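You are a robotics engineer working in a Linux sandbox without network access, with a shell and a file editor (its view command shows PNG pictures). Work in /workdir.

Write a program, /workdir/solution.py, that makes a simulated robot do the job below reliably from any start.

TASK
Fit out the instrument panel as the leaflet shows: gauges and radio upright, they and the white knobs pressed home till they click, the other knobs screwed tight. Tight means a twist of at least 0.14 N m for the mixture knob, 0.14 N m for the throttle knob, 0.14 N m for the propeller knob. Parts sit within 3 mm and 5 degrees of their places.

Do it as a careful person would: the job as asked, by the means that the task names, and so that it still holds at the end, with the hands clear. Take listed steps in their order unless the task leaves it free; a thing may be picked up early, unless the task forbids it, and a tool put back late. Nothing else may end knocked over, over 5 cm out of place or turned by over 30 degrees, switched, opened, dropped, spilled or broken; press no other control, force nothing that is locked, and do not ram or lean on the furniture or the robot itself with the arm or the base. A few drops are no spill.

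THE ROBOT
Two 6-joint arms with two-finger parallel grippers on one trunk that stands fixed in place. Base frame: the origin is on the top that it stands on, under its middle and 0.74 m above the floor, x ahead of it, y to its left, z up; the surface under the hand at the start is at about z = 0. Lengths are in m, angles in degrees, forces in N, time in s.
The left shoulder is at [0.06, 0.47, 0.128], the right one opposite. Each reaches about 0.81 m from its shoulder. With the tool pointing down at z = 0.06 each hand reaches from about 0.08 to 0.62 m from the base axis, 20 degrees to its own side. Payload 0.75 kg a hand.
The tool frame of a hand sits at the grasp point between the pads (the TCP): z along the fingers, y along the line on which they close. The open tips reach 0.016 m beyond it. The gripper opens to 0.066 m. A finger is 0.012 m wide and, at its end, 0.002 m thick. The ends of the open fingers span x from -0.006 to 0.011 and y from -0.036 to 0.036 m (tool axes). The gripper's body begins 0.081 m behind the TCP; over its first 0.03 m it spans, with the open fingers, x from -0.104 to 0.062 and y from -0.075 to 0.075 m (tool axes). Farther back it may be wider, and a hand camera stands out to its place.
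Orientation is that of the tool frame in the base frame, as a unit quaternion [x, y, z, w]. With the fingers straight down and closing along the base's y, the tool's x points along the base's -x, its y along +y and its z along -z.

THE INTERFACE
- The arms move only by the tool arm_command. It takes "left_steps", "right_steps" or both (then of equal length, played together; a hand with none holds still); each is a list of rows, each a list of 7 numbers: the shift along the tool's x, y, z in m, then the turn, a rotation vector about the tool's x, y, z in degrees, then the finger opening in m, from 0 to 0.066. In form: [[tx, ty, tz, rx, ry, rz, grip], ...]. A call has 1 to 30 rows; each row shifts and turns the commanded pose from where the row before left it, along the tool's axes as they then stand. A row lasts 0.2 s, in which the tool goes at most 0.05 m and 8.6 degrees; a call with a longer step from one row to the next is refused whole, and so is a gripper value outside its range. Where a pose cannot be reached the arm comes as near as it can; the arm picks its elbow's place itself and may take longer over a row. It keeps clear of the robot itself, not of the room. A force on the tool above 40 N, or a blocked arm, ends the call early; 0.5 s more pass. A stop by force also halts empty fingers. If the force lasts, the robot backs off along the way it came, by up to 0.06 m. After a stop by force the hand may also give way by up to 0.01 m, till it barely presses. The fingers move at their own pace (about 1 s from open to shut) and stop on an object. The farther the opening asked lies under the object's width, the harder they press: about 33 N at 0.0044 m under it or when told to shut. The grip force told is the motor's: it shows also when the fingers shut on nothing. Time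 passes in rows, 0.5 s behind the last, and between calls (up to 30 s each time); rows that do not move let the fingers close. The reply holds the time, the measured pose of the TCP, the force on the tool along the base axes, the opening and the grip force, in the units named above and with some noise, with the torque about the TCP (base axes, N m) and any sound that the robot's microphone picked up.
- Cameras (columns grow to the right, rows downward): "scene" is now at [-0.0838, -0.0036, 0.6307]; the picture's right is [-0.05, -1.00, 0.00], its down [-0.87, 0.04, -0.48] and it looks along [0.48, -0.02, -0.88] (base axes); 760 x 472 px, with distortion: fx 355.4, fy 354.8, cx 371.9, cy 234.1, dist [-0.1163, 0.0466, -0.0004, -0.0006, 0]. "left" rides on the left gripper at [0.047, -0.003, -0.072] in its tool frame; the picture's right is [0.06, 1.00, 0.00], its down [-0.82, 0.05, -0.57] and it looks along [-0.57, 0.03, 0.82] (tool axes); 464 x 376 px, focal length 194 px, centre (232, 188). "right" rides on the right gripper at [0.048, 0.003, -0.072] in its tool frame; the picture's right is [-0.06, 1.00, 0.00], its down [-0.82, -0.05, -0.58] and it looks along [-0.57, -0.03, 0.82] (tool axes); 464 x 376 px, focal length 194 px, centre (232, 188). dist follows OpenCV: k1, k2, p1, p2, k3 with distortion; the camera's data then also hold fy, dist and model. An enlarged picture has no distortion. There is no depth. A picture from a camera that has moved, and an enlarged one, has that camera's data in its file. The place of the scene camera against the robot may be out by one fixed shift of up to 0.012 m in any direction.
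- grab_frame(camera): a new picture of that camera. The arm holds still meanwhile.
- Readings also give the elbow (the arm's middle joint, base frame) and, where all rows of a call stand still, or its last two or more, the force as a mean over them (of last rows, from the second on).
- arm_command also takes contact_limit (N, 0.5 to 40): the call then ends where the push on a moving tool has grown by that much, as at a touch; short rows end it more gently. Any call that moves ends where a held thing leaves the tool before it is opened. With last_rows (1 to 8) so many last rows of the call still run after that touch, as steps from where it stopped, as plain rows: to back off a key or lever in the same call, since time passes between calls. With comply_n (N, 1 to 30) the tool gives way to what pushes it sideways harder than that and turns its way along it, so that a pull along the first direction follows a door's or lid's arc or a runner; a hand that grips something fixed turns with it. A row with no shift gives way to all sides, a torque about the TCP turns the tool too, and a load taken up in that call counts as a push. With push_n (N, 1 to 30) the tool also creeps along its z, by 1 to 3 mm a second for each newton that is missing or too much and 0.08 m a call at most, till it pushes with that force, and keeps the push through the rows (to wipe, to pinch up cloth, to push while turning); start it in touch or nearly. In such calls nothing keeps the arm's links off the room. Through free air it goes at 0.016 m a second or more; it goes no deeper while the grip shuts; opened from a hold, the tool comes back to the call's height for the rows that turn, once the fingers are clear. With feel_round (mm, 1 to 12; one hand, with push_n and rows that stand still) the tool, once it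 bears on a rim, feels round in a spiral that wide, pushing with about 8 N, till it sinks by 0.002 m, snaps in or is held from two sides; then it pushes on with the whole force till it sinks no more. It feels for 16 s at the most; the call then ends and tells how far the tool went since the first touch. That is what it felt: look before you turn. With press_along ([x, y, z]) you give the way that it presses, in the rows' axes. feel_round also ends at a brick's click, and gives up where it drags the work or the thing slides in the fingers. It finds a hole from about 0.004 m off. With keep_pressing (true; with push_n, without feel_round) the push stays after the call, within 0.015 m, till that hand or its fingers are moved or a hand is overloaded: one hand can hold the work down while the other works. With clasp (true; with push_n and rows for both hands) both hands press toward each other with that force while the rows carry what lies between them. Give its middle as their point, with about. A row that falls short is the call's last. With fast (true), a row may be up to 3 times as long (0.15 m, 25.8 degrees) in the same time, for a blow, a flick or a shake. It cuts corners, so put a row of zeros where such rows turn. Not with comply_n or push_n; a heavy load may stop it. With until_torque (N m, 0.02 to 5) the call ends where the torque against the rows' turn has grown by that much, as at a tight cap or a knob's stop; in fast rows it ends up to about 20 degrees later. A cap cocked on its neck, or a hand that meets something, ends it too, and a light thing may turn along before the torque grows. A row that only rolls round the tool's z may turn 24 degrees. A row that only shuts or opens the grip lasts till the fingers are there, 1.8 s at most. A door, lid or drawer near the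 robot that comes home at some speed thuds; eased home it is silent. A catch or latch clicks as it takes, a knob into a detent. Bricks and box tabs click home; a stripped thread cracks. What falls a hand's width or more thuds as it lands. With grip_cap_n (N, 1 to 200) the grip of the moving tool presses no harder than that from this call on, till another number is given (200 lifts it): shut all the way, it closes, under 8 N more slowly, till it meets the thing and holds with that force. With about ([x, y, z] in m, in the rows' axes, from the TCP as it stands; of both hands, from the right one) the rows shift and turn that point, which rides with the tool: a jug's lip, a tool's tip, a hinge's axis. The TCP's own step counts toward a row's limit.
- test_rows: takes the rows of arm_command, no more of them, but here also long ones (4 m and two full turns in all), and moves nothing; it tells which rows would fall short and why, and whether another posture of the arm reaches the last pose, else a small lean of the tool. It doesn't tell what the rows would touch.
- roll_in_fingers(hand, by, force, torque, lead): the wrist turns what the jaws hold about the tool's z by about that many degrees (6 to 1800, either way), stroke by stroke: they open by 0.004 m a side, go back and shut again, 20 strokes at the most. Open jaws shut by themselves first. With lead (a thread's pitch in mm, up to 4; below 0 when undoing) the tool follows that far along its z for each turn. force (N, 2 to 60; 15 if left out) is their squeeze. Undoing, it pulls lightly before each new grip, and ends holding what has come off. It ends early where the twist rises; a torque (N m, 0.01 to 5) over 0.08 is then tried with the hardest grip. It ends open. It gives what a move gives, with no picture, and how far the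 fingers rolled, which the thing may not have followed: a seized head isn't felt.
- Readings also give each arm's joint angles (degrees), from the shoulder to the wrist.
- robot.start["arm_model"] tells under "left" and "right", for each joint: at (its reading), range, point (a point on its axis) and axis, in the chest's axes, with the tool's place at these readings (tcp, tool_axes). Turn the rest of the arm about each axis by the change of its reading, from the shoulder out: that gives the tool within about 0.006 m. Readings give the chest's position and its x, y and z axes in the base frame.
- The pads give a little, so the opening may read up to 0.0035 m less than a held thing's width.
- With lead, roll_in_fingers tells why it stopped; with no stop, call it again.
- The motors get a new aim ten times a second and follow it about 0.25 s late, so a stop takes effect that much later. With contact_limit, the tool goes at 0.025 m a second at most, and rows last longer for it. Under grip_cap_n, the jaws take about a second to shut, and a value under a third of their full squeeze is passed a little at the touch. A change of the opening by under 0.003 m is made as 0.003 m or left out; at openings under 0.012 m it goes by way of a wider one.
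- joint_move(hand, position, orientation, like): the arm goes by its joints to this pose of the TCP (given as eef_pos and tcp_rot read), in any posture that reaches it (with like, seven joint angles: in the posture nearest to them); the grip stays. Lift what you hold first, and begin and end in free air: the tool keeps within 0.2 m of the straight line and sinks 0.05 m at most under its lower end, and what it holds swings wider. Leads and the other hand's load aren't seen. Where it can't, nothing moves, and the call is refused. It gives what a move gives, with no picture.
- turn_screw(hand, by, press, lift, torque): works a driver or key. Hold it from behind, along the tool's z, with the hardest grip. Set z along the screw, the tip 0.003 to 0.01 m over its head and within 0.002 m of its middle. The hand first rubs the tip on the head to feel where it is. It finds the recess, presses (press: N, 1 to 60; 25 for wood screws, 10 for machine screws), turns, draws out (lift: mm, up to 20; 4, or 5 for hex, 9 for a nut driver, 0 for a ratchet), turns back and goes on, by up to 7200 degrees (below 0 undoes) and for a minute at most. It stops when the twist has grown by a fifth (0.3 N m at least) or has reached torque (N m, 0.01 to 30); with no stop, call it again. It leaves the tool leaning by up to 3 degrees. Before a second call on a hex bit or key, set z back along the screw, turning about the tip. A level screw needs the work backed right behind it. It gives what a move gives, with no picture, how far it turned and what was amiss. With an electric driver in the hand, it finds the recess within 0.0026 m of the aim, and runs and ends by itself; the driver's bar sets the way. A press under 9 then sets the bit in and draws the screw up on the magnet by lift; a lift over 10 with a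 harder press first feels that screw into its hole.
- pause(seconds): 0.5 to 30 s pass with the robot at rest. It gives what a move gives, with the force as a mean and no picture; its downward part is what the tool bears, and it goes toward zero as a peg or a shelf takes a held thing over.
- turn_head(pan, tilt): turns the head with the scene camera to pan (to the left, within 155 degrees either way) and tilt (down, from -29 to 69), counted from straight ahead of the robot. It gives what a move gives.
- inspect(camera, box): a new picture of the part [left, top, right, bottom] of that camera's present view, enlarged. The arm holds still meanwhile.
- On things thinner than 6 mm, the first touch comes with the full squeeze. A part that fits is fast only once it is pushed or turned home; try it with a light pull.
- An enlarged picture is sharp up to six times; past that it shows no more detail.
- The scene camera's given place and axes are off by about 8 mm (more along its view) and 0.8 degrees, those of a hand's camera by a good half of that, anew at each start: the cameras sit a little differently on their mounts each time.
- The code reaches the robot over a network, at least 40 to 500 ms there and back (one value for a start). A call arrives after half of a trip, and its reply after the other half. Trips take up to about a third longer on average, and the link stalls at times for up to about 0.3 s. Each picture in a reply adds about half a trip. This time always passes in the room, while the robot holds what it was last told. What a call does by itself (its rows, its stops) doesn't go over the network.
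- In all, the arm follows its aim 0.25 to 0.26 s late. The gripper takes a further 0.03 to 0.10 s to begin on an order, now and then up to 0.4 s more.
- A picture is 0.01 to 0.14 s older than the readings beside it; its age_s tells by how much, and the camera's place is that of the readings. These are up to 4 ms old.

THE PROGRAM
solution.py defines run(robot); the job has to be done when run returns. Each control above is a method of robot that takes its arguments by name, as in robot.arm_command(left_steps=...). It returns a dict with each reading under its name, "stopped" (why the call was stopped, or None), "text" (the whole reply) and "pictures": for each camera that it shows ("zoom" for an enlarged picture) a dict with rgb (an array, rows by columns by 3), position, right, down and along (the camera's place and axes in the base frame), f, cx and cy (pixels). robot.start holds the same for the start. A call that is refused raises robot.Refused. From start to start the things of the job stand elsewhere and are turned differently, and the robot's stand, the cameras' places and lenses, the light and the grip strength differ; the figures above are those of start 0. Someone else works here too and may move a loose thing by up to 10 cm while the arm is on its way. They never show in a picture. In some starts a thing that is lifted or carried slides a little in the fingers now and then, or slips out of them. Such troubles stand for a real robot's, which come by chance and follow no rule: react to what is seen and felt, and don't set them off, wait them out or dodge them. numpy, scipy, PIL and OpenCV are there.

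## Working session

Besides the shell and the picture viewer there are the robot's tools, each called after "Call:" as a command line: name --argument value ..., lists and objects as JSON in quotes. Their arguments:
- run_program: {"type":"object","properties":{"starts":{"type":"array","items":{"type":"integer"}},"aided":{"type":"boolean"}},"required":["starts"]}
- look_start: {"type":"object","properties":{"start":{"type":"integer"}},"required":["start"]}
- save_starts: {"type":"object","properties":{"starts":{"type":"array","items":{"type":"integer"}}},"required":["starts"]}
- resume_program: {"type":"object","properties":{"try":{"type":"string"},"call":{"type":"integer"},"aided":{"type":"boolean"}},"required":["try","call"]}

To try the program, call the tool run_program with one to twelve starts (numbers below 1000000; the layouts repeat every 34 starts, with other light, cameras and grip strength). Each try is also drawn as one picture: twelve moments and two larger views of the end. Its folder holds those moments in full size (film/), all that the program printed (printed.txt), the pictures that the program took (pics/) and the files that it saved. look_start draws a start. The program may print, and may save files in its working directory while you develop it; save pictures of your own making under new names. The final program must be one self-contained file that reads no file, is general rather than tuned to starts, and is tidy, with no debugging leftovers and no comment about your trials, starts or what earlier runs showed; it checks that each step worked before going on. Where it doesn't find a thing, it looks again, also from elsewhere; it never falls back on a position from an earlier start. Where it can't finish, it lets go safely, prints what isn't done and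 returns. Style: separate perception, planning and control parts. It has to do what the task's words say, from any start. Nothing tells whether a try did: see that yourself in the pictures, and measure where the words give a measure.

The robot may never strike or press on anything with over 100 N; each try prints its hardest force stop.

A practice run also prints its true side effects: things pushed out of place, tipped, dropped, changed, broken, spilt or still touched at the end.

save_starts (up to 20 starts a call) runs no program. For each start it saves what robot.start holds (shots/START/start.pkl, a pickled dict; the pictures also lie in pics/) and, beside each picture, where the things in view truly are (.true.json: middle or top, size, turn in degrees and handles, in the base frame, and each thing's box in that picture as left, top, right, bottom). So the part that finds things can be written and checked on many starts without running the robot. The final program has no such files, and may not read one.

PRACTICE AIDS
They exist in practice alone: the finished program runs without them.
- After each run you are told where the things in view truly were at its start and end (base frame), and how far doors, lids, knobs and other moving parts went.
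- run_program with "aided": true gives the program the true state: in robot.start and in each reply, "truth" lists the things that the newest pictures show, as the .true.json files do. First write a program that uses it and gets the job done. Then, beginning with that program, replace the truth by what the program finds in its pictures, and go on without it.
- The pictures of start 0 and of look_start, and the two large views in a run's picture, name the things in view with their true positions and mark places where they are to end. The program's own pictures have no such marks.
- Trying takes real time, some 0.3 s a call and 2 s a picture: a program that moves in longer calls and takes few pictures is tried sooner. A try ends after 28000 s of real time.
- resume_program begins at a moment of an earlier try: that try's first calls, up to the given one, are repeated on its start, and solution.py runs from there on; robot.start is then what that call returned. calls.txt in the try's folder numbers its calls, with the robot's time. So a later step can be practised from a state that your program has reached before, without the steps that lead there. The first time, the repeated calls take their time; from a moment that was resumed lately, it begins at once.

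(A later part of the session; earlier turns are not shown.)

View /workdir/tmp/m.png

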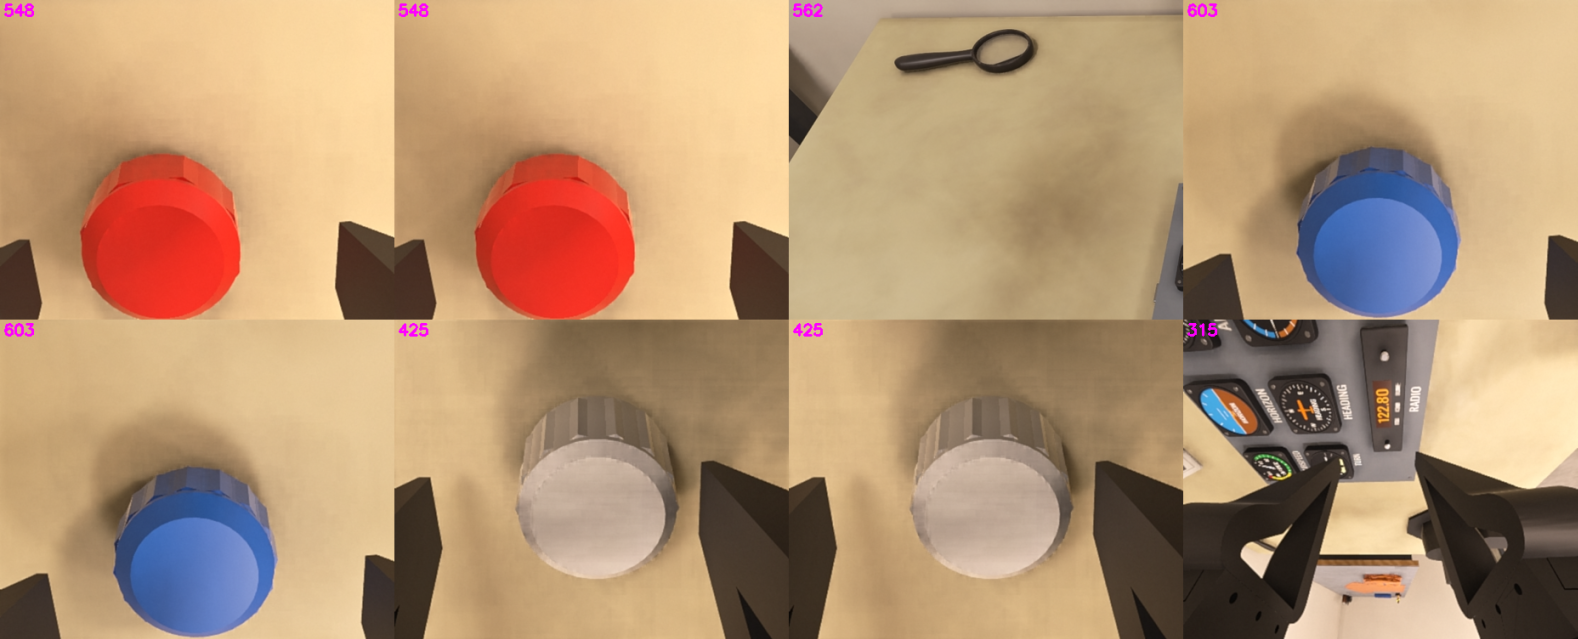

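```bash
cd /workdir; wc -l src/*; cat src/00_head.py src/10_geometry.py src/20_sight.py
```

```text
    15 src/00_head.py
    87 src/10_geometry.py
   305 src/20_sight.py
   342 src/30_things.py
   125 src/35_finding.py
    69 src/40_kinematics.py
    46 src/45_calibration.py
   251 src/50_planning.py
   197 src/60_arm.py
    30 src/65_head.py
   122 src/70_scout.py
   333 src/75_carry.py
    67 src/80_job.py
   182 src/90_sheet.py
  2171 total
"""Fit out the instrument panel: six gauges, the radio, two white knobs and three screw knobs.

Perception finds the panel and the parts with the scene camera and measures them with the hand cameras.
Planning picks an arm, a grasp and a free path. Control moves the soft arms and seats each part.
"""
import base64
import contextlib
import itertools
import math
from dataclasses import dataclass, replace

import cv2
import numpy as np
from scipy.optimize import least_squares
from scipy.spatial.transform import Rotation
# ======================================================================================
# Geometry: poses are 4 x 4 matrices, lengths metres, angles degrees unless said otherwise
# ======================================================================================

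X, Y, Z = np.eye(3)


def pose(xyz=(0, 0, 0), rotvec=(0, 0, 0)):
    """Pose from a position and a rotation vector in radians."""
    result = np.eye(4)
    result[:3, :3] = cv2.Rodrigues(np.array(rotvec, float))[0]
    result[:3, 3] = xyz
    return result


def shift(x=0.0, y=0.0, z=0.0):
    return pose((x, y, z))


def turn(axis, degrees):
    return pose(rotvec=np.multiply(axis, math.radians(degrees)))


def inverse(frame):
    result = np.eye(4)
    result[:3, :3] = frame[:3, :3].T
    result[:3, 3] = -frame[:3, :3].T @ frame[:3, 3]
    return result


def placed(frame, points):
    """Points of a frame, expressed in the frame's parent."""
    return np.asarray(points, float) @ frame[:3, :3].T + frame[:3, 3]


def six(frame):
    """Position and rotation vector (radians) of a pose as one vector."""
    return np.r_[frame[:3, 3], Rotation.from_matrix(frame[:3, :3]).as_rotvec()]


def unit(vector):
    return np.asarray(vector, float) / max(np.linalg.norm(vector), 1e-12)


def wrapped(degrees):
    return (degrees + 180.0) % 360.0 - 180.0


def yaw_of(frame):
    return math.degrees(math.atan2(frame[1, 0], frame[0, 0]))


def angle_between(a, b):
    return math.degrees(math.acos(np.clip(unit(a) @ unit(b), -1, 1)))


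def lean_of(frame):
    """Angle between a frame's z axis and the vertical."""
    return angle_between(frame[:3, 2], Z)


def upright(xyz, yaw=0.0):
    return pose(xyz, (0, 0, math.radians(yaw)))


def swung(frame, z_axis):
    """The frame turned the shortest way about its origin until its z lies along z_axis."""
    result = turn(unit(np.cross(frame[:3, 2], z_axis)), angle_between(frame[:3, 2], z_axis)) @ frame
    result[:3, 3] = frame[:3, 3]
    return result


def gap(a, b):
    """Distance and angle between two poses."""
    difference = six(inverse(a) @ b)
    return np.linalg.norm(difference[:3]), math.degrees(np.linalg.norm(difference[3:]))


def between(start, end, step):
    """Poses on the straight way from start to end, at most step metres and 300 step degrees apart."""
    distance, angle = gap(start, end)
    change = six(inverse(start) @ end)
    count = 1 + int(max(distance, angle / 300) / step)
    return [start @ pose(change[:3] * k / count, change[3:] * k / count) for k in range(1, count + 1)]


FINGERS_DOWN = turn(Y, 180)
# ======================================================================================
# Perception: pictures, printed artwork, outlines and pose fitting
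# ======================================================================================

def camera_pose(picture):
    """The camera's pose as the robot reads it."""
    frame = pose(picture["position"])
    frame[:3, :3] = Rotation.from_matrix(np.c_[picture["right"], picture["down"], picture["along"]]).as_matrix()
    return frame


class Sight:
    """A picture and the pose of its camera in the world."""

    def __init__(self, picture, frame, blinds=()):
        self.rgb = np.asarray(picture["rgb"], np.float32)
        self.size = np.array(self.rgb.shape[1::-1])
        self.frame = frame
        self.focal = np.array([picture["f"], picture.get("fy", picture["f"])])
        self.centre = np.array([picture["cx"], picture["cy"]]) - 0.5
        self.lens = picture.get("dist", (0, 0, 0, 0))[:4]
        self.light = np.percentile(self.rgb[::4, ::4, 1], 90).clip(100, 200) / 200
        self.likenesses = {}
        self.blinds = blinds
        self.clear = np.ones(self.rgb.shape[:2], np.float32)
        self.hide([])

    def project(self, points):
        """Pixels of world points; points behind the camera land far outside the picture."""
        local = placed(inverse(self.frame), points)
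        flat = np.clip(local[..., :2] / np.maximum(local[..., 2:], 1e-4), -50, 50)
        x, y = flat[..., 0], flat[..., 1]
        k1, k2, p1, p2 = self.lens
        r2 = np.minimum(x * x + y * y, 3)
        radial = 1 + k1 * r2 + k2 * r2 * r2
        bent = np.stack([x * radial + 2 * p1 * x * y + p2 * (r2 + 2 * x * x),
                         y * radial + 2 * p2 * x * y + p1 * (r2 + 2 * y * y)], -1)
        return self.centre + self.focal * bent

    def read(self, image, pixels, border=cv2.BORDER_REPLICATE):
        """Values of an image of this view at a grid or a list of pixels."""
        grid = np.asarray(pixels, np.float32)
        values = cv2.remap(image, grid.reshape(-1, grid.shape[-2], 2), None, cv2.INTER_LINEAR, borderMode=border)
        return values.reshape(grid.shape[:-1] + image.shape[2:])

    def shows(self, pixels):
        return self.read(self.clear, pixels, cv2.BORDER_CONSTANT) > 0.99

    def hide(self, solids, margin=0.002):
        """Leave out what the picture shows of these solids and of the robot."""
        self.clear[:] = 1
        for corners in [*self.blinds, *(solid.corners(margin) for solid in solids)]:
            depths = placed(inverse(self.frame), corners)[:, 2] - 0.01
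            ahead = depths > 0
            if ahead.any():
                part = (depths[ahead, None] / (depths[ahead, None] - depths[~ahead]))[..., None]
                cuts = corners[ahead, None] * (1 - part) + corners[~ahead] * part
                pixels = self.project(np.r_[corners[ahead], cuts.reshape(-1, 3)])
                cv2.fillConvexPoly(self.clear, cv2.convexHull(np.round(pixels).astype(np.int32)), 0.0)

    def footprint(self, frame):
        """Pixels per metre along a frame's x and y, as a 2 x 2 matrix."""
        pixels = self.project(placed(frame, [(0, 0, 0), (0.001, 0, 0), (0, 0.001, 0)]))
        return (pixels[1:] - pixels[0]).T / 0.001

    def flattened(self, frame, columns, rows, pitch, image=None):
        """The frame's xy plane seen square on, and the picture's pixels for it."""
        pixels = self.project(placed(frame, lattice(columns, rows, pitch)))
        return self.read(self.rgb if image is None else image, pixels), pixels


def enlarged(robot, camera, whole, points):
    """An enlarged picture of world points, given the camera's whole view."""
    pixels = whole.project(points)
    low = np.clip(pixels.min(0), 0, whole.size - 40)
    high = np.clip(pixels.max(0), low + 40, whole.size)
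    return robot.inspect(camera=camera, box=[int(value) for value in (*low, *high)])["pictures"]["zoom"]


def lattice(columns, rows, pitch):
    """Points of a picture that lies centred on the xy plane, y up."""
    xs, ys = (np.arange(columns) - (columns - 1) / 2) * pitch, ((rows - 1) / 2 - np.arange(rows)) * pitch
    return np.stack(np.broadcast_arrays(xs[None], ys[:, None], 0.0), -1)


class Artwork:
    """A printed patch of the sheet."""

    PITCH = 1 / 3000
    sheet = None

    def __init__(self, left, top, width, height):
        self.cut = np.s_[top:top + height, left:left + width]
        self.tiles = {}

    @property
    def image(self):
        if Artwork.sheet is None:
            coded = np.frombuffer(base64.b64decode(SHEET), np.uint8)
            Artwork.sheet = cv2.imdecode(coded, cv2.IMREAD_COLOR)[..., ::-1].astype(np.float32)
        return Artwork.sheet[self.cut]

    def tile(self, x, y, width, height, pitch, yaw=0.0):
        """Part of the artwork as a camera with that pitch on it would show it."""
        key = (x, y, width, height, pitch, yaw)
        if key not in self.tiles:
            soft = cv2.GaussianBlur(self.image, (0, 0), 0.55 * pitch / self.PITCH, borderType=cv2.BORDER_REPLICATE)
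            points = placed(upright((x, y, 0), -yaw), lattice(round(width / pitch), round(height / pitch), pitch))
            pixels = points[..., :2] * (1, -1) / self.PITCH + (np.array(soft.shape[1::-1]) - 1) / 2
            self.tiles[key] = cv2.remap(soft, pixels.astype(np.float32), None, cv2.INTER_LINEAR,
                                        borderMode=cv2.BORDER_REPLICATE)
        return self.tiles[key]


def peak_offset(before, at, after):
    """Where the parabola through three neighbouring values peaks."""
    bend = before - 2 * at + after
    return np.clip(0.5 * (before - after) / np.minimum(bend, -1e-6), -1, 1)


class Print:
    """Artwork at a place on a thing, measured tile by tile. A mark is (point, pixel, weight)."""

    WORTH = 1.0

    def __init__(self, artwork, centre, tiles):
        self.artwork, self.centre, self.tiles = artwork, np.array(centre, float), tiles

    def marks(self, sight, frame, reach):
        results = [self.match(sight, frame, tile, reach) for tile in self.tiles]
        return [result for result in results if result], sum(result is not None for result in results)

    def match(self, sight, frame, tile, reach):
        """A mark; False where the tile is in view but not there; None where it cannot be judged."""
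        x, y, width, height = tile
        point = self.centre + (x, y, 0)
        spot = frame @ pose(point)
        rim = placed(spot, [(u * width / 2, v * height / 2, 0) for u, v in ((0, 0), (1, 0), (-1, 0), (0, 1), (0, -1))])
        facing = angle_between(sight.frame[:3, 3] - spot[:3, 3], spot[:3, 2])
        if facing > 72 or not sight.shows(sight.project(rim)).all():
            return None
        scale = sight.footprint(spot)
        grain = abs(np.linalg.det(scale)) ** -0.5
        pitch = Artwork.PITCH * 2 ** (max(0, math.floor(2 * math.log2(grain / Artwork.PITCH))) / 2)
        if min(width, height) < 5 * pitch:
            return None
        pattern = self.artwork.tile(x, y, width, height, pitch)
        if pattern.std((0, 1)).max() < 12:
            return None
        margin = max(2, math.ceil(reach / pitch)) + 1
        seen, _ = sight.flattened(spot, pattern.shape[1] + 2 * margin, pattern.shape[0] + 2 * margin, pitch)
        scores = cv2.matchTemplate(seen, pattern, cv2.TM_CCOEFF_NORMED)
        _, score, _, (column, row) = cv2.minMaxLoc(scores[1:-1, 1:-1])
        if score < 0.7:
            return False
        found = np.array([column + 1 + peak_offset(*scores[row + 1, column:column + 3]) - margin,
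                          margin - row - 1 - peak_offset(*scores[row:row + 3, column + 1]), 0]) * pitch
        down, right = np.gradient(pattern, axis=(0, 1))
        slopes = np.c_[right.ravel(), -down.ravel()]
        strengths, axes = np.linalg.eigh(slopes.T @ slopes)
        sharpness = axes * np.sqrt(2 * np.maximum(strengths, 0) / strengths.sum()) @ axes.T
        return point, sight.project(placed(spot, found)), sharpness @ np.linalg.inv(scale) / (0.2 * max(pitch, grain))


class Edges:
    """Edges of a thing, found where its mix of colours drops away outward; with no mix, wherever the colour changes.

    Edges that the camera sees before or behind another solid of the same thing are left out.
    """

    WORTH = 0.1

    def __init__(self, mix, contrast, segments, other=None):
        self.mix, self.contrast, self.segments, self.other = mix, contrast, np.array(segments, float), other

    def border(self, sight, frame):
        """The edges as pairs of ends, running clockwise round the thing in the picture."""
        return self.segments

    def stations(self, sight, frame):
        """Points spread evenly along the edges, and the edges' direction in the picture there."""
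        ends = self.border(sight, frame)
        pixels = sight.project(placed(frame, ends))
        lengths = np.linalg.norm(pixels[:, 1] - pixels[:, 0], axis=1).clip(1e-3, 2000)
        passed = np.r_[0, np.cumsum(lengths)]
        stations = np.linspace(0, passed[-1], int(np.clip(passed[-1] / 3, 12, 120)), endpoint=False) + 1e-4
        index = np.searchsorted(passed, stations) - 1
        part = ((stations - passed[index]) / lengths[index])[:, None]
        return (ends[index, 0] * (1 - part) + ends[index, 1] * part,
                (pixels[index, 1] - pixels[index, 0]) / lengths[index, None])

    def marks(self, sight, frame, reach):
        points, along = self.stations(sight, frame)
        centres, outward = sight.project(placed(frame, points)), along[:, ::-1] * (1, -1)
        visible = sight.shows(centres[:, None] + np.array([-2, 2])[:, None] * outward[:, None]).all(1)
        rays = points - placed(inverse(frame), sight.frame[:3, 3])
        ranges = np.linalg.norm(rays, axis=1, keepdims=True)
        if self.other:
            passing = points + rays / ranges * np.linspace(-0.06, 0.06, 41)[:, None, None]
            visible &= self.other.distance(passing).min(0) > 0.001
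        if not visible.any():
            return [], 0
        points, along, centres, outward = (values[visible] for values in (points, along, centres, outward))
        scale = sight.focal[0] / ranges.mean()
        span = max(2.0, reach * scale)
        steps = np.arange(-math.ceil(span) - 3, span + 3.01, 0.5)
        probes = centres[:, None] + steps[:, None] * outward[:, None]
        profile = sum(sight.read(sight.rgb, probes + side * along[:, None]) for side in (-1, 0, 1)) / 3
        change = (profile[:, :-6] - profile[:, 6:]) / (self.contrast * sight.light)
        drop = np.linalg.norm(change, axis=2) if self.mix is None else change @ self.mix
        steps = steps[3:-3]
        expected = outward @ self.common_shift(drop, steps, outward, span)
        near = np.abs(steps[1:-1] - expected[:, None]) <= max(1.5, 0.4 * span)
        best = np.where(near, drop[:, 1:-1], -np.inf).argmax(1) + 1
        before, at, after = (drop[np.arange(len(drop)), best + k] for k in (-1, 0, 1))
        found = centres + (steps[best] + 0.5 * peak_offset(before, at, after))[:, None] * outward
        good = np.flatnonzero(at >= np.maximum(np.maximum(before, after) - 0.03, 1))
        blur = max(0.35, 0.00012 * scale)
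        return [(points[i], found[i], np.outer(outward[i], outward[i]) / blur) for i in good], len(points)

    @staticmethod
    def common_shift(drop, steps, outward, span):
        """The shift in the picture that lays most of the edges on a drop."""
        shifts = lattice(41, 41, span / 20).reshape(-1, 3)[:, :2]
        shifts = shifts[np.linalg.norm(shifts, axis=1) <= span]
        columns = np.round((shifts @ outward.T - steps[0]) / 0.5).astype(int)
        strengths = np.maximum(drop, 0)[np.arange(len(drop)), columns]
        scores = (strengths / (strengths + 2)).mean(1) * (1 - 0.15 * (shifts ** 2).sum(1) / span ** 2)
        return shifts[scores.argmax()]


class Outline(Edges):
    """The silhouette of a convex body, given by its corners, and those of some smaller bodies within it."""

    def __init__(self, mix, contrast, corners, other=None, inner=()):
        super().__init__(mix, contrast, corners, other)
        self.bodies = [self.segments, *inner]

    def border(self, sight, frame):
        rims = [body[cv2.convexHull(sight.project(placed(frame, body)).astype(np.float32), returnPoints=False).ravel()]
                for body in self.bodies]
        return np.concatenate([np.stack([rim, np.roll(rim, -1, 0)], 1) for rim in rims])


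class Disc(Outline):
    """A bright round end that faces along z; it counts only where it is seen from the front."""

    def __init__(self, rim):
        super().__init__(np.ones(3) / 3, 20, rim)

    def marks(self, sight, frame, reach):
        facing = angle_between(sight.frame[:3, 3] - placed(frame, self.segments[0]), frame[:3, 2])
        return super().marks(sight, frame, reach) if facing < 55 else ([], 0)


@dataclass
class Fit:
    """A measured pose, the worth of the marks in view and of those that agree, and how well they pin it down."""
    frame: np.ndarray
    agreeing: float
    in_view: float
    information: np.ndarray

    @property
    def share(self):
        return self.agreeing / max(self.in_view, 1)

    def merit(self, expected):
        """How much speaks for the pose, given the one that was expected."""
        turned, leant = gap(self.frame, expected)[1], angle_between(self.frame[:3, 2], expected[:3, 2])
        return (self.agreeing - turned / 50) * self.share / (1 + min(leant, 40) / 40)


def fit_pose(sights, frame, features, reaches, spread):
    """Refine a pose on its features. spread is the doubt about it: metres and degrees along its own axes."""
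    spread = np.r_[spread[:3], np.radians(spread[3:])]
    change, agreeing, in_view, information = np.zeros(6), 0, 0, np.zeros((6, 6))
    for reach in reaches:
        groups, worths, in_view = [], [], 0
        for sight, feature in itertools.product(sights, features):
            marks, count = feature.marks(sight, frame @ pose(change[:3], change[3:]), reach)
            in_view += count * feature.WORTH
            if marks:
                groups.append((sight, *map(np.array, zip(*marks))))
                worths += [feature.WORTH] * len(marks)
        if not groups:
            return Fit(frame, 0, in_view, np.zeros((6, 6)))

        def misses(values):
            moved = frame @ pose(values[:3], values[3:])
            return np.concatenate([np.einsum("nij,nj->ni", weights, sight.project(placed(moved, points)) - pixels)
                                   for sight, points, pixels, weights in groups])

        # Marks that were sought far and wide are taken less exactly.
        exactness = min(1.0, (0.001 / reach) ** 0.5)
        for softness in (30, 10, 4, 2, 2, 2):
            miss = misses(change)
            outlying = 1 + (miss ** 2).sum(1, keepdims=True) * (exactness / softness) ** 2
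            trust = exactness * np.sqrt(np.array(worths)[:, None] / outlying)
            slopes = np.array([((misses(change + 1e-5 * axis) - miss) * trust).ravel() / 1e-5 for axis in np.eye(6)])
            information = slopes @ slopes.T
            pull = slopes @ (miss * trust).ravel() + change / spread ** 2
            change = change - np.linalg.solve(information + np.diag(spread ** -2.0), pull)
        agreeing = np.dot(worths, np.linalg.norm(misses(change), axis=1) < 4)
    return Fit(frame @ pose(change[:3], change[3:]), agreeing, in_view, information)
```

```bash
cd /workdir; cat src/30_things.py
```

```text
# ======================================================================================
# Perception: what the things look like and what room they take
# ======================================================================================

# Mixes of red, green and blue in which black and grey things stand out.
BLACK, GREY = np.array([-0.4, -0.4, -0.2]), np.array([-0.8, -0.3, 0.6])


def ring(radius, z, count=24):
    angles = np.linspace(0, 2 * np.pi, count, endpoint=False)
    return np.c_[radius * np.cos(angles), radius * np.sin(angles), np.full(count, z)]


@dataclass
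class Solid:
    """A box or a cylinder about the origin of a frame."""
    frame: np.ndarray
    half: tuple
    is_round: bool = False

    def at(self, frame):
        return Solid(frame @ self.frame, self.half, self.is_round)

    def corners(self, margin=0.0):
        x, y, z = np.add(self.half, margin)
        if self.is_round:
            return placed(self.frame, np.r_[ring(x, -z, 12), ring(x, z, 12)])
        return placed(self.frame, list(itertools.product((-x, x), (-y, y), (-z, z))))

    def bevelled(self, bevel):
        """The corners of the box with its edges bevelled."""
        signs = np.array(list(itertools.product((-1, 1), repeat=3)))
        return placed(self.frame, np.concatenate([signs * (self.half - bevel * (1 - axis)) for axis in np.eye(3)]))

    def distance(self, points):
        local = np.abs(placed(inverse(self.frame), points))
        if self.is_round:
            beyond = np.stack([np.hypot(local[..., 0], local[..., 1]), local[..., 2]], -1) - self.half[1:]
        else:
            beyond = local - self.half
        return np.linalg.norm(np.maximum(beyond, 0), axis=-1) + np.minimum(beyond.max(-1), 0)


def box(width, depth, bottom, top, x=0.0, y=0.0):
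    return Solid(shift(x, y, (bottom + top) / 2), (width / 2, depth / 2, (top - bottom) / 2))


def post(radius, bottom, top, x=0.0, y=0.0):
    return Solid(shift(x, y, (bottom + top) / 2), (radius, radius, (top - bottom) / 2), True)


def rod(radius, start, end):
    length = np.linalg.norm(end - start)
    return Solid(swung(pose((start + end) / 2), end - start), (radius, radius, length / 2 + radius / 2), True)


class Panel:
    """The panel's frame lies at the middle of its top: x to the right and y up, as its labels read."""

    HEIGHT, WIDTH, DEPTH = 0.051, 0.330, 0.235
    HOLE, SLOT = (0.0457, 0.0457), (0.1007, 0.0267)
    SHAFT_TOP = 0.0305
    # Name: the place's x and y, its label's y and width.
    PLACES = {
        "airspeed": (-0.118, 0.076, 0.041, 0.040), "horizon": (-0.042, 0.076, 0.041, 0.038),
        "altitude": (0.034, 0.076, 0.041, 0.038), "turn": (-0.118, -0.002, -0.037, 0.024),
        "heading": (-0.042, -0.002, -0.037, 0.038), "climb": (0.034, -0.002, -0.037, 0.028),
        "radio": (-0.042, -0.078, -0.1055, 0.028), "throttle": (0.122, 0.074, 0.047, 0.042),
        "propeller": (0.122, 0.004, -0.023, 0.046), "mixture": (0.122, -0.066, -0.093, 0.038)}

    def __init__(self):
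        self.frame = None
        self.words, self.letters = [], []
        for index, (x, _, y, width) in enumerate(self.PLACES.values()):
            artwork = Artwork(144 * (index % 6), 144 + 42 * (index // 6), 144, 42)
            self.words.append(Print(artwork, (x, y, 0), [(0, 0, width + 0.002, 0.014)]))
            self.letters.append(Print(artwork, (x, y, 0), [(k * width / 3, 0, width / 3 + 0.002, 0.013)
                                                           for k in (-1, 0, 1)]))

    @classmethod
    def place(cls, name, z=0.0):
        return shift(*cls.PLACES[name][:2], z)

    def solids(self):
        shafts = [post(0.005, 0, self.SHAFT_TOP, *self.PLACES[name][:2]) for name in list(self.PLACES)[7:]]
        return [solid.at(self.frame) for solid in (box(self.WIDTH, self.DEPTH, -self.HEIGHT, 0),
                                                   box(self.WIDTH + 0.044, 0.026, -self.HEIGHT, -0.042), *shafts)]

    def measure(self, sights, frame, reach, spread):
        if reach > 0.003:
            frame = fit_pose(sights, frame, self.words, (reach, reach / 3), spread).frame
        return fit_pose(sights, frame, self.letters, (0.002, 0.001), spread)


class Hand:
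    """The gripper in its tool frame."""

    TIP = 0.016
    OPEN = 0.066
    # Corners of the finger on the +y side, y counted from its pad.
    FINGER = np.array([(0.008, 0, TIP), (-0.002, 0, TIP), (0.008, 0.002, TIP), (-0.002, 0.002, TIP),
                       (0.019, 0.006, -0.036), (-0.022, 0.006, -0.036), (0.019, 0.025, -0.036),
                       (-0.018, 0.025, -0.036)])
    ROOT = np.array(list(itertools.product((-0.028, 0.028), (0.006, 0.036), (-0.036, -0.085))))
    BODY = [box(0.075, 0.15, -0.13, -0.081, x=-0.002), box(0.07, 0.05, -0.135, -0.081, x=-0.07),
            box(0.026, 0.026, -0.095, -0.062, x=0.05)]
    TIP_EDGES = np.array([[(0.0154, 0.0179, -0.0196), (0.0084, 0.0025, 0.0152)],
                          [(0.007, 0, 0.0159), (-0.0008, 0, 0.016)],
                          [(-0.0016, 0.0001, 0.0142), (-0.0136, 0.0035, -0.0166)]])

    @staticmethod
    def both_sides(points, opening):
        return [(points + (0, opening / 2, 0)) * (1, side, 1) for side in (-1, 1)]

    @classmethod
    def fingers(cls, opening):
        """The convex pieces that hide things from the hand's camera."""
        root = cls.ROOT * (1, 1, 0) + (0, 0, -0.04)
        return cls.both_sides(cls.FINGER, opening) + cls.both_sides(np.r_[root, root * (0.7, 1, 1.5)], opening)

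    @classmethod
    def tips(cls, opening):
        left, right = cls.both_sides(cls.TIP_EDGES, opening)
        return Edges(BLACK, 25, np.r_[left, right[:, ::-1]])

    @classmethod
    def skin(cls, opening):
        """Points spread over the gripper, for judging its clearance."""
        finger = np.concatenate([cls.FINGER[:4] * (1 - t) + cls.FINGER[4:] * t for t in (0, 0.15, 0.3, 0.5, 0.75, 1)])
        finger = np.r_[finger, (finger[0::2] + finger[1::2]) / 2, cls.ROOT]
        grid = np.array(list(itertools.product((-1, 0, 1), (-1, -0.5, 0, 0.5, 1), (-1, 1))))
        return np.concatenate(cls.both_sides(finger, opening) + [placed(s.frame, grid * s.half) for s in cls.BODY])


@dataclass
class Grasp:
    """A tool pose in a part's frame, the width that the fingers hold there and their opening on the way in."""
    frame: np.ndarray
    width: float
    opening: float
    tilt: float
    rights: bool = False  # It can take the part off its side and stand it face up.

    def moved(self, by):
        return replace(self, frame=by @ self.frame)


def pinch(point, yaw, tilt, width, pad_middle=0.003, rights=False):
    """The grasp with the middle of the fingertips at a point, turned and then tipped about their closing line."""
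    frame = upright(point, yaw) @ FINGERS_DOWN @ turn(Y, tilt) @ shift(-pad_middle, 0, -Hand.TIP)
    return Grasp(frame, width, min(width + 0.014, Hand.OPEN), tilt, rights)


class Part:
    """A loose part. Its frame lies at the middle of its face, with z out of the face.

    Its home is a pose on the panel; entry is how far above that it first meets its hole or shaft.
    """

    TILTS = (0, 12, -12, 24, -24, 35)
    SPINS = (0,)
    LEAST_SHARE = 0.4
    # The most that the hand may lean while it fits the part, and that the part may turn in the fingers.
    MOST_TILT, MOST_PIVOT = 35, 12
    # On its way in: how deep it is lowered, and how deep it must then be seen.
    ENTRY_STAGES = ((0.007, 0.003), (0.012, 0.007))
    loose_doubt = seat_doubt = (0.003, 0.003, 0.003, 3, 3, 3)

    def __init__(self, name, height, shape, features, home, entry):
        self.name, self.height, self.shape, self.features = name, height, shape, features
        self.home, self.entry = home, entry
        self.standing = shift(z=height)
        self.rests = [self.standing]
        self.frame = None
        self.fast = False  # It has clicked, or is tight.
        self.decoys = []  # Places where it seemed to lie, but the hand did not find it.

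    def solids(self, frame=None):
        return [solid.at(self.frame if frame is None else frame) for solid in self.shape]

    def corners(self, frame=None, margin=0.0):
        return np.concatenate([solid.corners(margin) for solid in self.solids(frame)])

    @property
    def most_proud(self):
        """How far over its home it stands at most, once it is in its hole or on its shaft."""
        return self.entry - self.ENTRY_STAGES[-1][1]

    def rest(self, frame):
        """The posture on the table that is nearest to a pose."""
        return max(self.rests, key=lambda rest: rest[2, :3] @ frame[2, :3])

    def lookalikes(self, frame):
        """The poses that are easily taken for this one, itself first."""
        return [frame]

    def awkwardness(self, twist):
        """What speaks against fitting the part with the last joint at this angle."""
        return 0.005 * abs(twist)

    def doubt(self, frame, metres, degrees):
        """How far a part that rests on something may lie from this frame, along the frame's axes."""
        up = np.abs(frame[2, :3])
        return np.r_[metres * (1 - up) + 0.001 * up, degrees * up ** 4 * (len(self.SPINS) == 1) + 0.2]

    def is_shown_by(self, fit):
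        return fit.agreeing >= 3 and fit.share >= self.LEAST_SHARE

    def measure(self, sights, frame, reach, spread):
        """The best fit near a frame; where it is poor, fits from some frames round about are tried as well."""
        reaches = [r for r in (reach, reach / 2, reach / 4) if r > 0.001] + [0.001, 0.001]
        best = fit_pose(sights, frame, self.features, reaches, spread)
        steps = np.diag(np.r_[spread[:3], np.radians(spread[3:])])[np.r_[spread] > (0.0015,) * 3 + (1.5,) * 3]
        for step in [sign * step for step in steps[::-1] for sign in (2, -2)]:
            if best.share < 0.8:
                other = fit_pose(sights, frame @ pose(step[:3], step[3:]), self.features, reaches, spread)
                best = other if other.agreeing > best.agreeing else best
        return best

    def best_fit(self, sight, frames, reach, spread):
        """The fit near the first of some frames that fits well, or else the best one."""
        fits = []
        for frame in frames:
            fits.append(self.measure([sight], frame, reach, spread))
            if fits[-1].share > 0.85:
                break
        return max(fits, key=lambda fit: fit.merit(frames[0]))


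class Gauge(Part):
    HEIGHTS = {"airspeed": 0.033, "horizon": 0.045, "altitude": 0.039, "turn": 0.036, "heading": 0.042, "climb": 0.030}
    WIDTH, BEZEL = 0.054, 0.0115

    def __init__(self, name):
        height = self.HEIGHTS[name]
        self.dial = Artwork(144 * list(self.HEIGHTS).index(name), 0, 144, 144)
        steps = (-0.0162, -0.0054, 0.0054, 0.0162)
        tiles = [(x, y, 0.016, 0.016) for x in steps for y in steps if math.hypot(x, y) < 0.02]
        shape = [box(self.WIDTH, self.WIDTH, -self.BEZEL, 0), box(0.045, 0.045, -height, 0)]
        super().__init__(name + " gauge", height, shape, [Print(self.dial, (0, 0, 0), tiles)],
                         Panel.place(name, self.BEZEL), height - self.BEZEL)

    def grasps(self, frame):
        return [pinch((0, 0, -0.007), yaw, tilt, self.WIDTH) for yaw in range(0, 360, 90) for tilt in self.TILTS]

    def search(self, sight, centre, extent):
        return [artwork_match(sight, centre + self.height * Z, extent, self.dial, 0.042)]


class Radio(Part):
    BEZEL, SHAFT, SHAFTS = 0.010, 0.010, (-0.040, 0.040)
    lying = shift(z=0.0182) @ turn(X, 80.5)

    def __init__(self):
        bezel, case = box(0.110, 0.034, -self.BEZEL, 0), box(0.100, 0.026, -0.036, -self.BEZEL)
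        shafts = [post(0.003, 0, self.SHAFT, x) for x in self.SHAFTS]
        self.face = Artwork(864, 0, 144, 84)
        digits = [(x, 0.003, 0.012, 0.015) for x in (-0.0125, -0.004, 0.004, 0.0125)]
        words = [(x, -0.0105, 0.012, 0.007) for x in (-0.0157, -0.0012, 0.0145)]
        features = [Print(self.face, (0, 0, 0.00085), digits), Print(self.face, (0, 0, 0.0004), words),
                    Outline(BLACK, 12, bezel.bevelled(0.001), case), Outline(GREY, 12, case.bevelled(0.001), bezel),
                    *(Disc(ring(0.003, 0.0092, 16) + x * X) for x in self.SHAFTS)]
        super().__init__("radio", 0.036, [bezel, case, *shafts], features,
                         Panel.place("radio", self.BEZEL), 0.036 - self.BEZEL)
        self.rests += [self.lying, self.lying @ turn(Z, 180)]

    def grasps(self, frame):
        """Standing, it is held by its bezel; lying, by a shaft or by face and back."""
        if lean_of(frame) < 45:
            return [pinch((0, 0, -0.0055), yaw, tilt, 0.034) for yaw in (0, 180) for tilt in self.TILTS]
        grasps = [pinch((x, -0.004, 0.0048), 90, tilt, 0.006, rights=True)
                  for x in self.SHAFTS for tilt in (32, 40, 48)]
        grasps += [pinch((x, -0.004, 0.0058), yaw, tilt, 0.006)
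                   for x in self.SHAFTS for yaw, tilt in ((90, 62), (270, -50), (270, -62))]
        for yaw, tilt in itertools.product((0, 180), self.TILTS):
            grasps.append(pinch((0, 0, 0), yaw, tilt, self.height).moved(shift(0, 0.002, -0.018) @ turn(X, -90)))
        return [grasp.moved(turn(Z, 0 if frame[2, 1] > 0 else 180)) for grasp in grasps]

    def lookalikes(self, frame):
        """Lying, it may rest on either long side; only its face tells which."""
        return [frame, frame @ turn(Z, 180)] if lean_of(frame) > 45 else [frame]

    def search(self, sight, centre, extent):
        body = np.concatenate([solid.corners() for solid in self.shape[:2]])
        along = np.linspace(-0.045, 0.045, 7)[:, None] * X
        tops = [(along * 1.15 + (0, 0.017, -0.005), "jet", 0.3), (along + (0, 0.013, -0.026), "jet", -0.3)]
        postures = [turn(Z, yaw) @ self.lying for yaw in range(0, 360, 10)]
        lying = silhouette_matches(sight, centre, extent, postures, "any", body, tops)[:1]
        return [*lying, artwork_match(sight, centre + self.height * Z, extent, self.face, 0.034)]


class Knob(Part):
    SPINS = tuple(range(0, 360, 30))
    LEAST_SHARE = 0.62
    MOST_TILT = 0
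    BEST_TWISTS = (-90, 90)
    ENTRY_STAGES = Part.ENTRY_STAGES[:1]
    loose_doubt, seat_doubt = (0.002, 0.002, 0.001, 1, 1, 0.01), (0.001, 0.001, 0.003, 1, 1, 0.01)

    def __init__(self, name, colour, height, profile, home, entry):
        """The profile is radius and z of the top's rim, of the shoulder and of the side's lower end."""
        top, shoulder, foot = (ring(radius, z, 32) for radius, z in profile)
        self.colour, self.radius, self.body = colour, profile[1][0], np.r_[top, shoulder, foot]
        outline = Outline(None, 8, self.body, inner=(np.r_[top, shoulder], top))
        super().__init__(name + " knob", height, [post(self.radius, -height, 0)], [outline], home, entry)

    def awkwardness(self, twist):
        """The hand strays most along the arm; fingers that close that way keep the knob from swinging."""
        return 0.07 * np.clip(min(abs(twist - best) for best in self.BEST_TWISTS) - 15, 0, 75)

    def grasps(self, frame):
        return [pinch((0, 0, -0.0115 + abs(tilt) / 15000), 0, tilt, 2 * self.radius, 0) for tilt in self.TILTS]

    def search(self, sight, centre, extent):
        return silhouette_matches(sight, centre, extent, [self.standing], self.colour, self.body[::3])


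class PushKnob(Knob):
    def __init__(self, name, x):
        home = Panel.place("radio", Radio.BEZEL + 0.016) @ shift(x)
        profile = (0.00805, 0), (0.00955, -0.0016), (0.0095, -0.0144)
        super().__init__(name, "white", 0.0144, profile, home, Radio.SHAFT - 0.0015)


class ScrewKnob(Knob):
    THREAD = 0.006  # How far over its home the thread catches it.
    TORQUE = 0.26
    MOST_PIVOT = 4
    most_proud = THREAD + 0.003
    BEST_TWISTS = (-90,)

    def __init__(self, name, colour):
        home = Panel.place(name, Panel.SHAFT_TOP + 0.0125)
        profile = (0.01085, 0), (0.01385, -0.0038), (0.01385, -0.0154)
        super().__init__(name, colour, 0.020, profile, home, self.THREAD + 0.002)


def kit():
    """The parts in the leaflet's order."""
    return [*(Gauge(name) for name in Gauge.HEIGHTS), Radio(),
            *(PushKnob(name, x) for name, x in zip(("volume", "tuning"), Radio.SHAFTS)),
            ScrewKnob("mixture", "red"), ScrewKnob("propeller", "blue"), ScrewKnob("throttle", "black")]
```

```bash
cd /workdir; cat src/35_finding.py
```

```text
# ======================================================================================
# Perception: finding things in a picture
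# ======================================================================================

def best_match(sight, centre, extent, pitch, patterns, image=None, method=cv2.TM_CCOEFF_NORMED):
    """Where on a level plane one of several patterns fits best: (score, key, position)."""
    columns, rows = (round(length / pitch) for length in extent)
    flat, _ = sight.flattened(pose(centre), columns, rows, pitch, image)
    results = []
    for key, pattern in patterns.items():
        scores = cv2.matchTemplate(flat, pattern, method)
        _, score, _, (column, row) = cv2.minMaxLoc(scores)
        results.append((score, key, centre + lattice(*scores.shape[::-1], pitch)[row, column]))
    return max(results, key=lambda result: result[0])


def artwork_match(sight, centre, extent, artwork, size):
    """The score and the pose of the best place for artwork that lies face up."""
    pitch = 0.0015
    patterns = {yaw: artwork.tile(0, 0, size, size, pitch, yaw) for yaw in range(0, 360, 10)}
    score, yaw, position = best_match(sight, centre, np.add(extent, size), pitch, patterns)
    return score, upright(position, yaw)


def find_panel(sight):
    """The panel's rough pose, by its grey plate and its dark openings."""
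    pitch, patterns = 0.003, {}
    for yaw in range(-135, -44, 3):
        x, y, _ = np.moveaxis(placed(turn(Z, -yaw), lattice(96, 124, pitch)), -1, 0)
        pattern = np.where((abs(x) < Panel.WIDTH / 2) & (abs(y) < Panel.DEPTH / 2), 0.45, 0.8)
        for name, (middle_x, middle_y, *_) in list(Panel.PLACES.items())[:7]:
            width, depth = Panel.SLOT if name == "radio" else Panel.HOLE
            pattern[(abs(x - middle_x) < width / 2) & (abs(y - middle_y) < depth / 2)] = 0.0
        patterns[yaw] = cv2.GaussianBlur(pattern.astype(np.float32), (0, 0), 1)
    shade = np.log(sight.rgb[..., 0] + 10)
    _, yaw, position = best_match(sight, np.array([0.3, 0, Panel.HEIGHT]), (0.56, 1.0), pitch, patterns, shade)
    return upright(position, yaw)


def find_leaflet(sight):
    """The middle of the leaflet's foot, with x pointing to its back, by where the table gives way to the paper."""
    pitch, patterns = 0.004, {}
    for yaw in range(-20, 21, 2):
        x, y, _ = np.moveaxis(placed(turn(Z, -yaw), lattice(48, 120, pitch)), -1, 0)
        paper = (abs(y) < 0.21) & (0 < x) & (x < 0.02)
        around = (abs(y) < 0.24) & (abs(x) < 0.02) & ~paper
        patterns[yaw] = (paper / paper.sum() - around / around.sum()).astype(np.float32)
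    score, yaw, position = best_match(sight, np.array([0.55, 0, 0]), (0.42, 1.2), pitch, patterns,
                                      likeness(sight, "white"), cv2.TM_CCORR)
    return score, upright(position, yaw)


def likeness(sight, colour):
    """How much each pixel looks like that colour and unlike the table, from 0 to 1."""
    if colour not in sight.likenesses:
        pixels = sight.rgb[::3, ::3].reshape(-1, 3) + 1
        red, green, blue = pixels.T
        tan = pixels[(blue < 0.83 * green) & (blue > 0.4 * green) & (red > 0.9 * green) & (red < 1.4 * green)
                     & (green > 70)]
        table = np.median(tan, 0) if len(tan) > 50 else np.array([200.0, 185.0, 130.0])
        red, green, blue = np.moveaxis(np.log((cv2.GaussianBlur(sight.rgb, (0, 0), 0.6) + 4) / table), -1, 0)

        def above(values, threshold, softness):
            return np.clip(0.5 + (values - threshold) / softness, 0, 1)

        plain = above(-abs(red - blue + 0.2), -0.8, 0.2) * above(green - red, -0.5, 0.2)
        looks = {"black": above(-green, 0.75, 0.3) * plain, "red": above(red - green, 0.45, 0.3),
                 "blue": above(blue - red, 0.95, 0.4), "white": above(blue - red, 0.17, 0.12) * above(blue, 0.05, 0.2)}
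        looks["jet"] = above(-green, 1.2, 0.7)
        looks["any"] = np.maximum(above(-green, 0.5, 0.3), above(blue - red, 0.17, 0.12))
        sight.likenesses = {name: image.astype(np.float32) for name, image in looks.items()}
    return sight.likenesses[colour]


def silhouette_matches(sight, centre, extent, postures, colour, corners, patches=()):
    """Scores and poses at which a convex body fills its silhouette with its colour and nothing around it.

    A patch is some points of the body, a colour and what that colour counts for there.
    """
    pitch = 0.004
    spots = (lattice(round(extent[0] / pitch), round(extent[1] / pitch), pitch) + centre).reshape(-1, 3)
    middle = sight.project(spots + placed(postures[0], corners.mean(0)) * Z)[:, None]
    spots = spots[(sight.shows(middle) & (sight.read(likeness(sight, colour), middle) > 0.5))[:, 0]][:4000]
    if not len(spots):
        return []
    compass = ring(1, 0, 16)[:, :2]
    margin = 0.003 * sight.focal[0] / np.linalg.norm(spots - sight.frame[:3, 3], axis=1)[:, None, None] + 1
    postures = [pose(-placed(posture, corners.mean(0)) * (1, 1, 0)) @ posture for posture in postures]
    scores = np.zeros((len(postures), len(spots)))
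    for index, posture in enumerate(postures):
        pixels = sight.project(spots[:, None] + placed(posture, corners))
        rim = np.take_along_axis(pixels, (pixels @ compass.T).argmax(1)[..., None], 1)
        outside, centres = rim + margin * compass, pixels.mean(1, keepdims=True)
        outside, rim = (np.concatenate([p * t + np.roll(p, 1, 1) * (1 - t) for t in (0.25, 0.5, 0.75, 1)], 1)
                        for p in (outside, rim))
        tests = [(0.75 * rim + 0.25 * centres, colour, 0.5), (0.3 * rim + 0.7 * centres, colour, 0.5),
                 (outside, colour, -1)]
        tests += [(sight.project(spots[:, None] + placed(posture, points)), *rest) for points, *rest in patches]
        for probes, look, weight in tests:
            seen, unsure = sight.shows(probes), 0.1 * probes.shape[1]
            filled = (sight.read(likeness(sight, look), probes) * seen).sum(1)
            scores[index] += weight * (filled + 0.5 * unsure * (weight < 0)) / (seen.sum(1) + unsure)
    matches = []
    for spot in np.argsort(-scores.max(0))[:400]:
        frame = pose(spots[spot]) @ postures[scores[:, spot].argmax()]
        if scores[:, spot].max() > 0.25 and all(gap(frame, other)[0] > 0.025 for _, other in matches):
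            matches.append((scores[:, spot].max(), frame))
    return matches


def find_part(part, views, others, guesses=()):
    """The part's most likely pose in some views, or None. A view is a sight and a level patch: centre and extent."""
    matches = []
    for sight, centre, extent in views:
        sight.hide(others)
        matches += [(score, frame, sight) for score, frame in part.search(sight, np.array(centre, float), extent)]
        matches += [(0.6, frame, sight) for frame in guesses]
    best = (0.7 + part.LEAST_SHARE, None)
    for score, frame, sight in sorted(matches, key=lambda match: -match[0])[:5]:
        if score > 0.45 and all(solid.distance(frame[:3, 3]) > 0 for solid in others):
            fit = part.best_fit(sight, part.lookalikes(frame), 0.006, part.doubt(frame, 0.005, 6))
            score += fit.share - 0.15 * min(2, sum(gap(fit.frame, decoy)[0] < 0.02 for decoy in part.decoys))
            if fit.agreeing >= 3 and score > best[0]:
                best = (score, fit.frame)
    return best[1]
```

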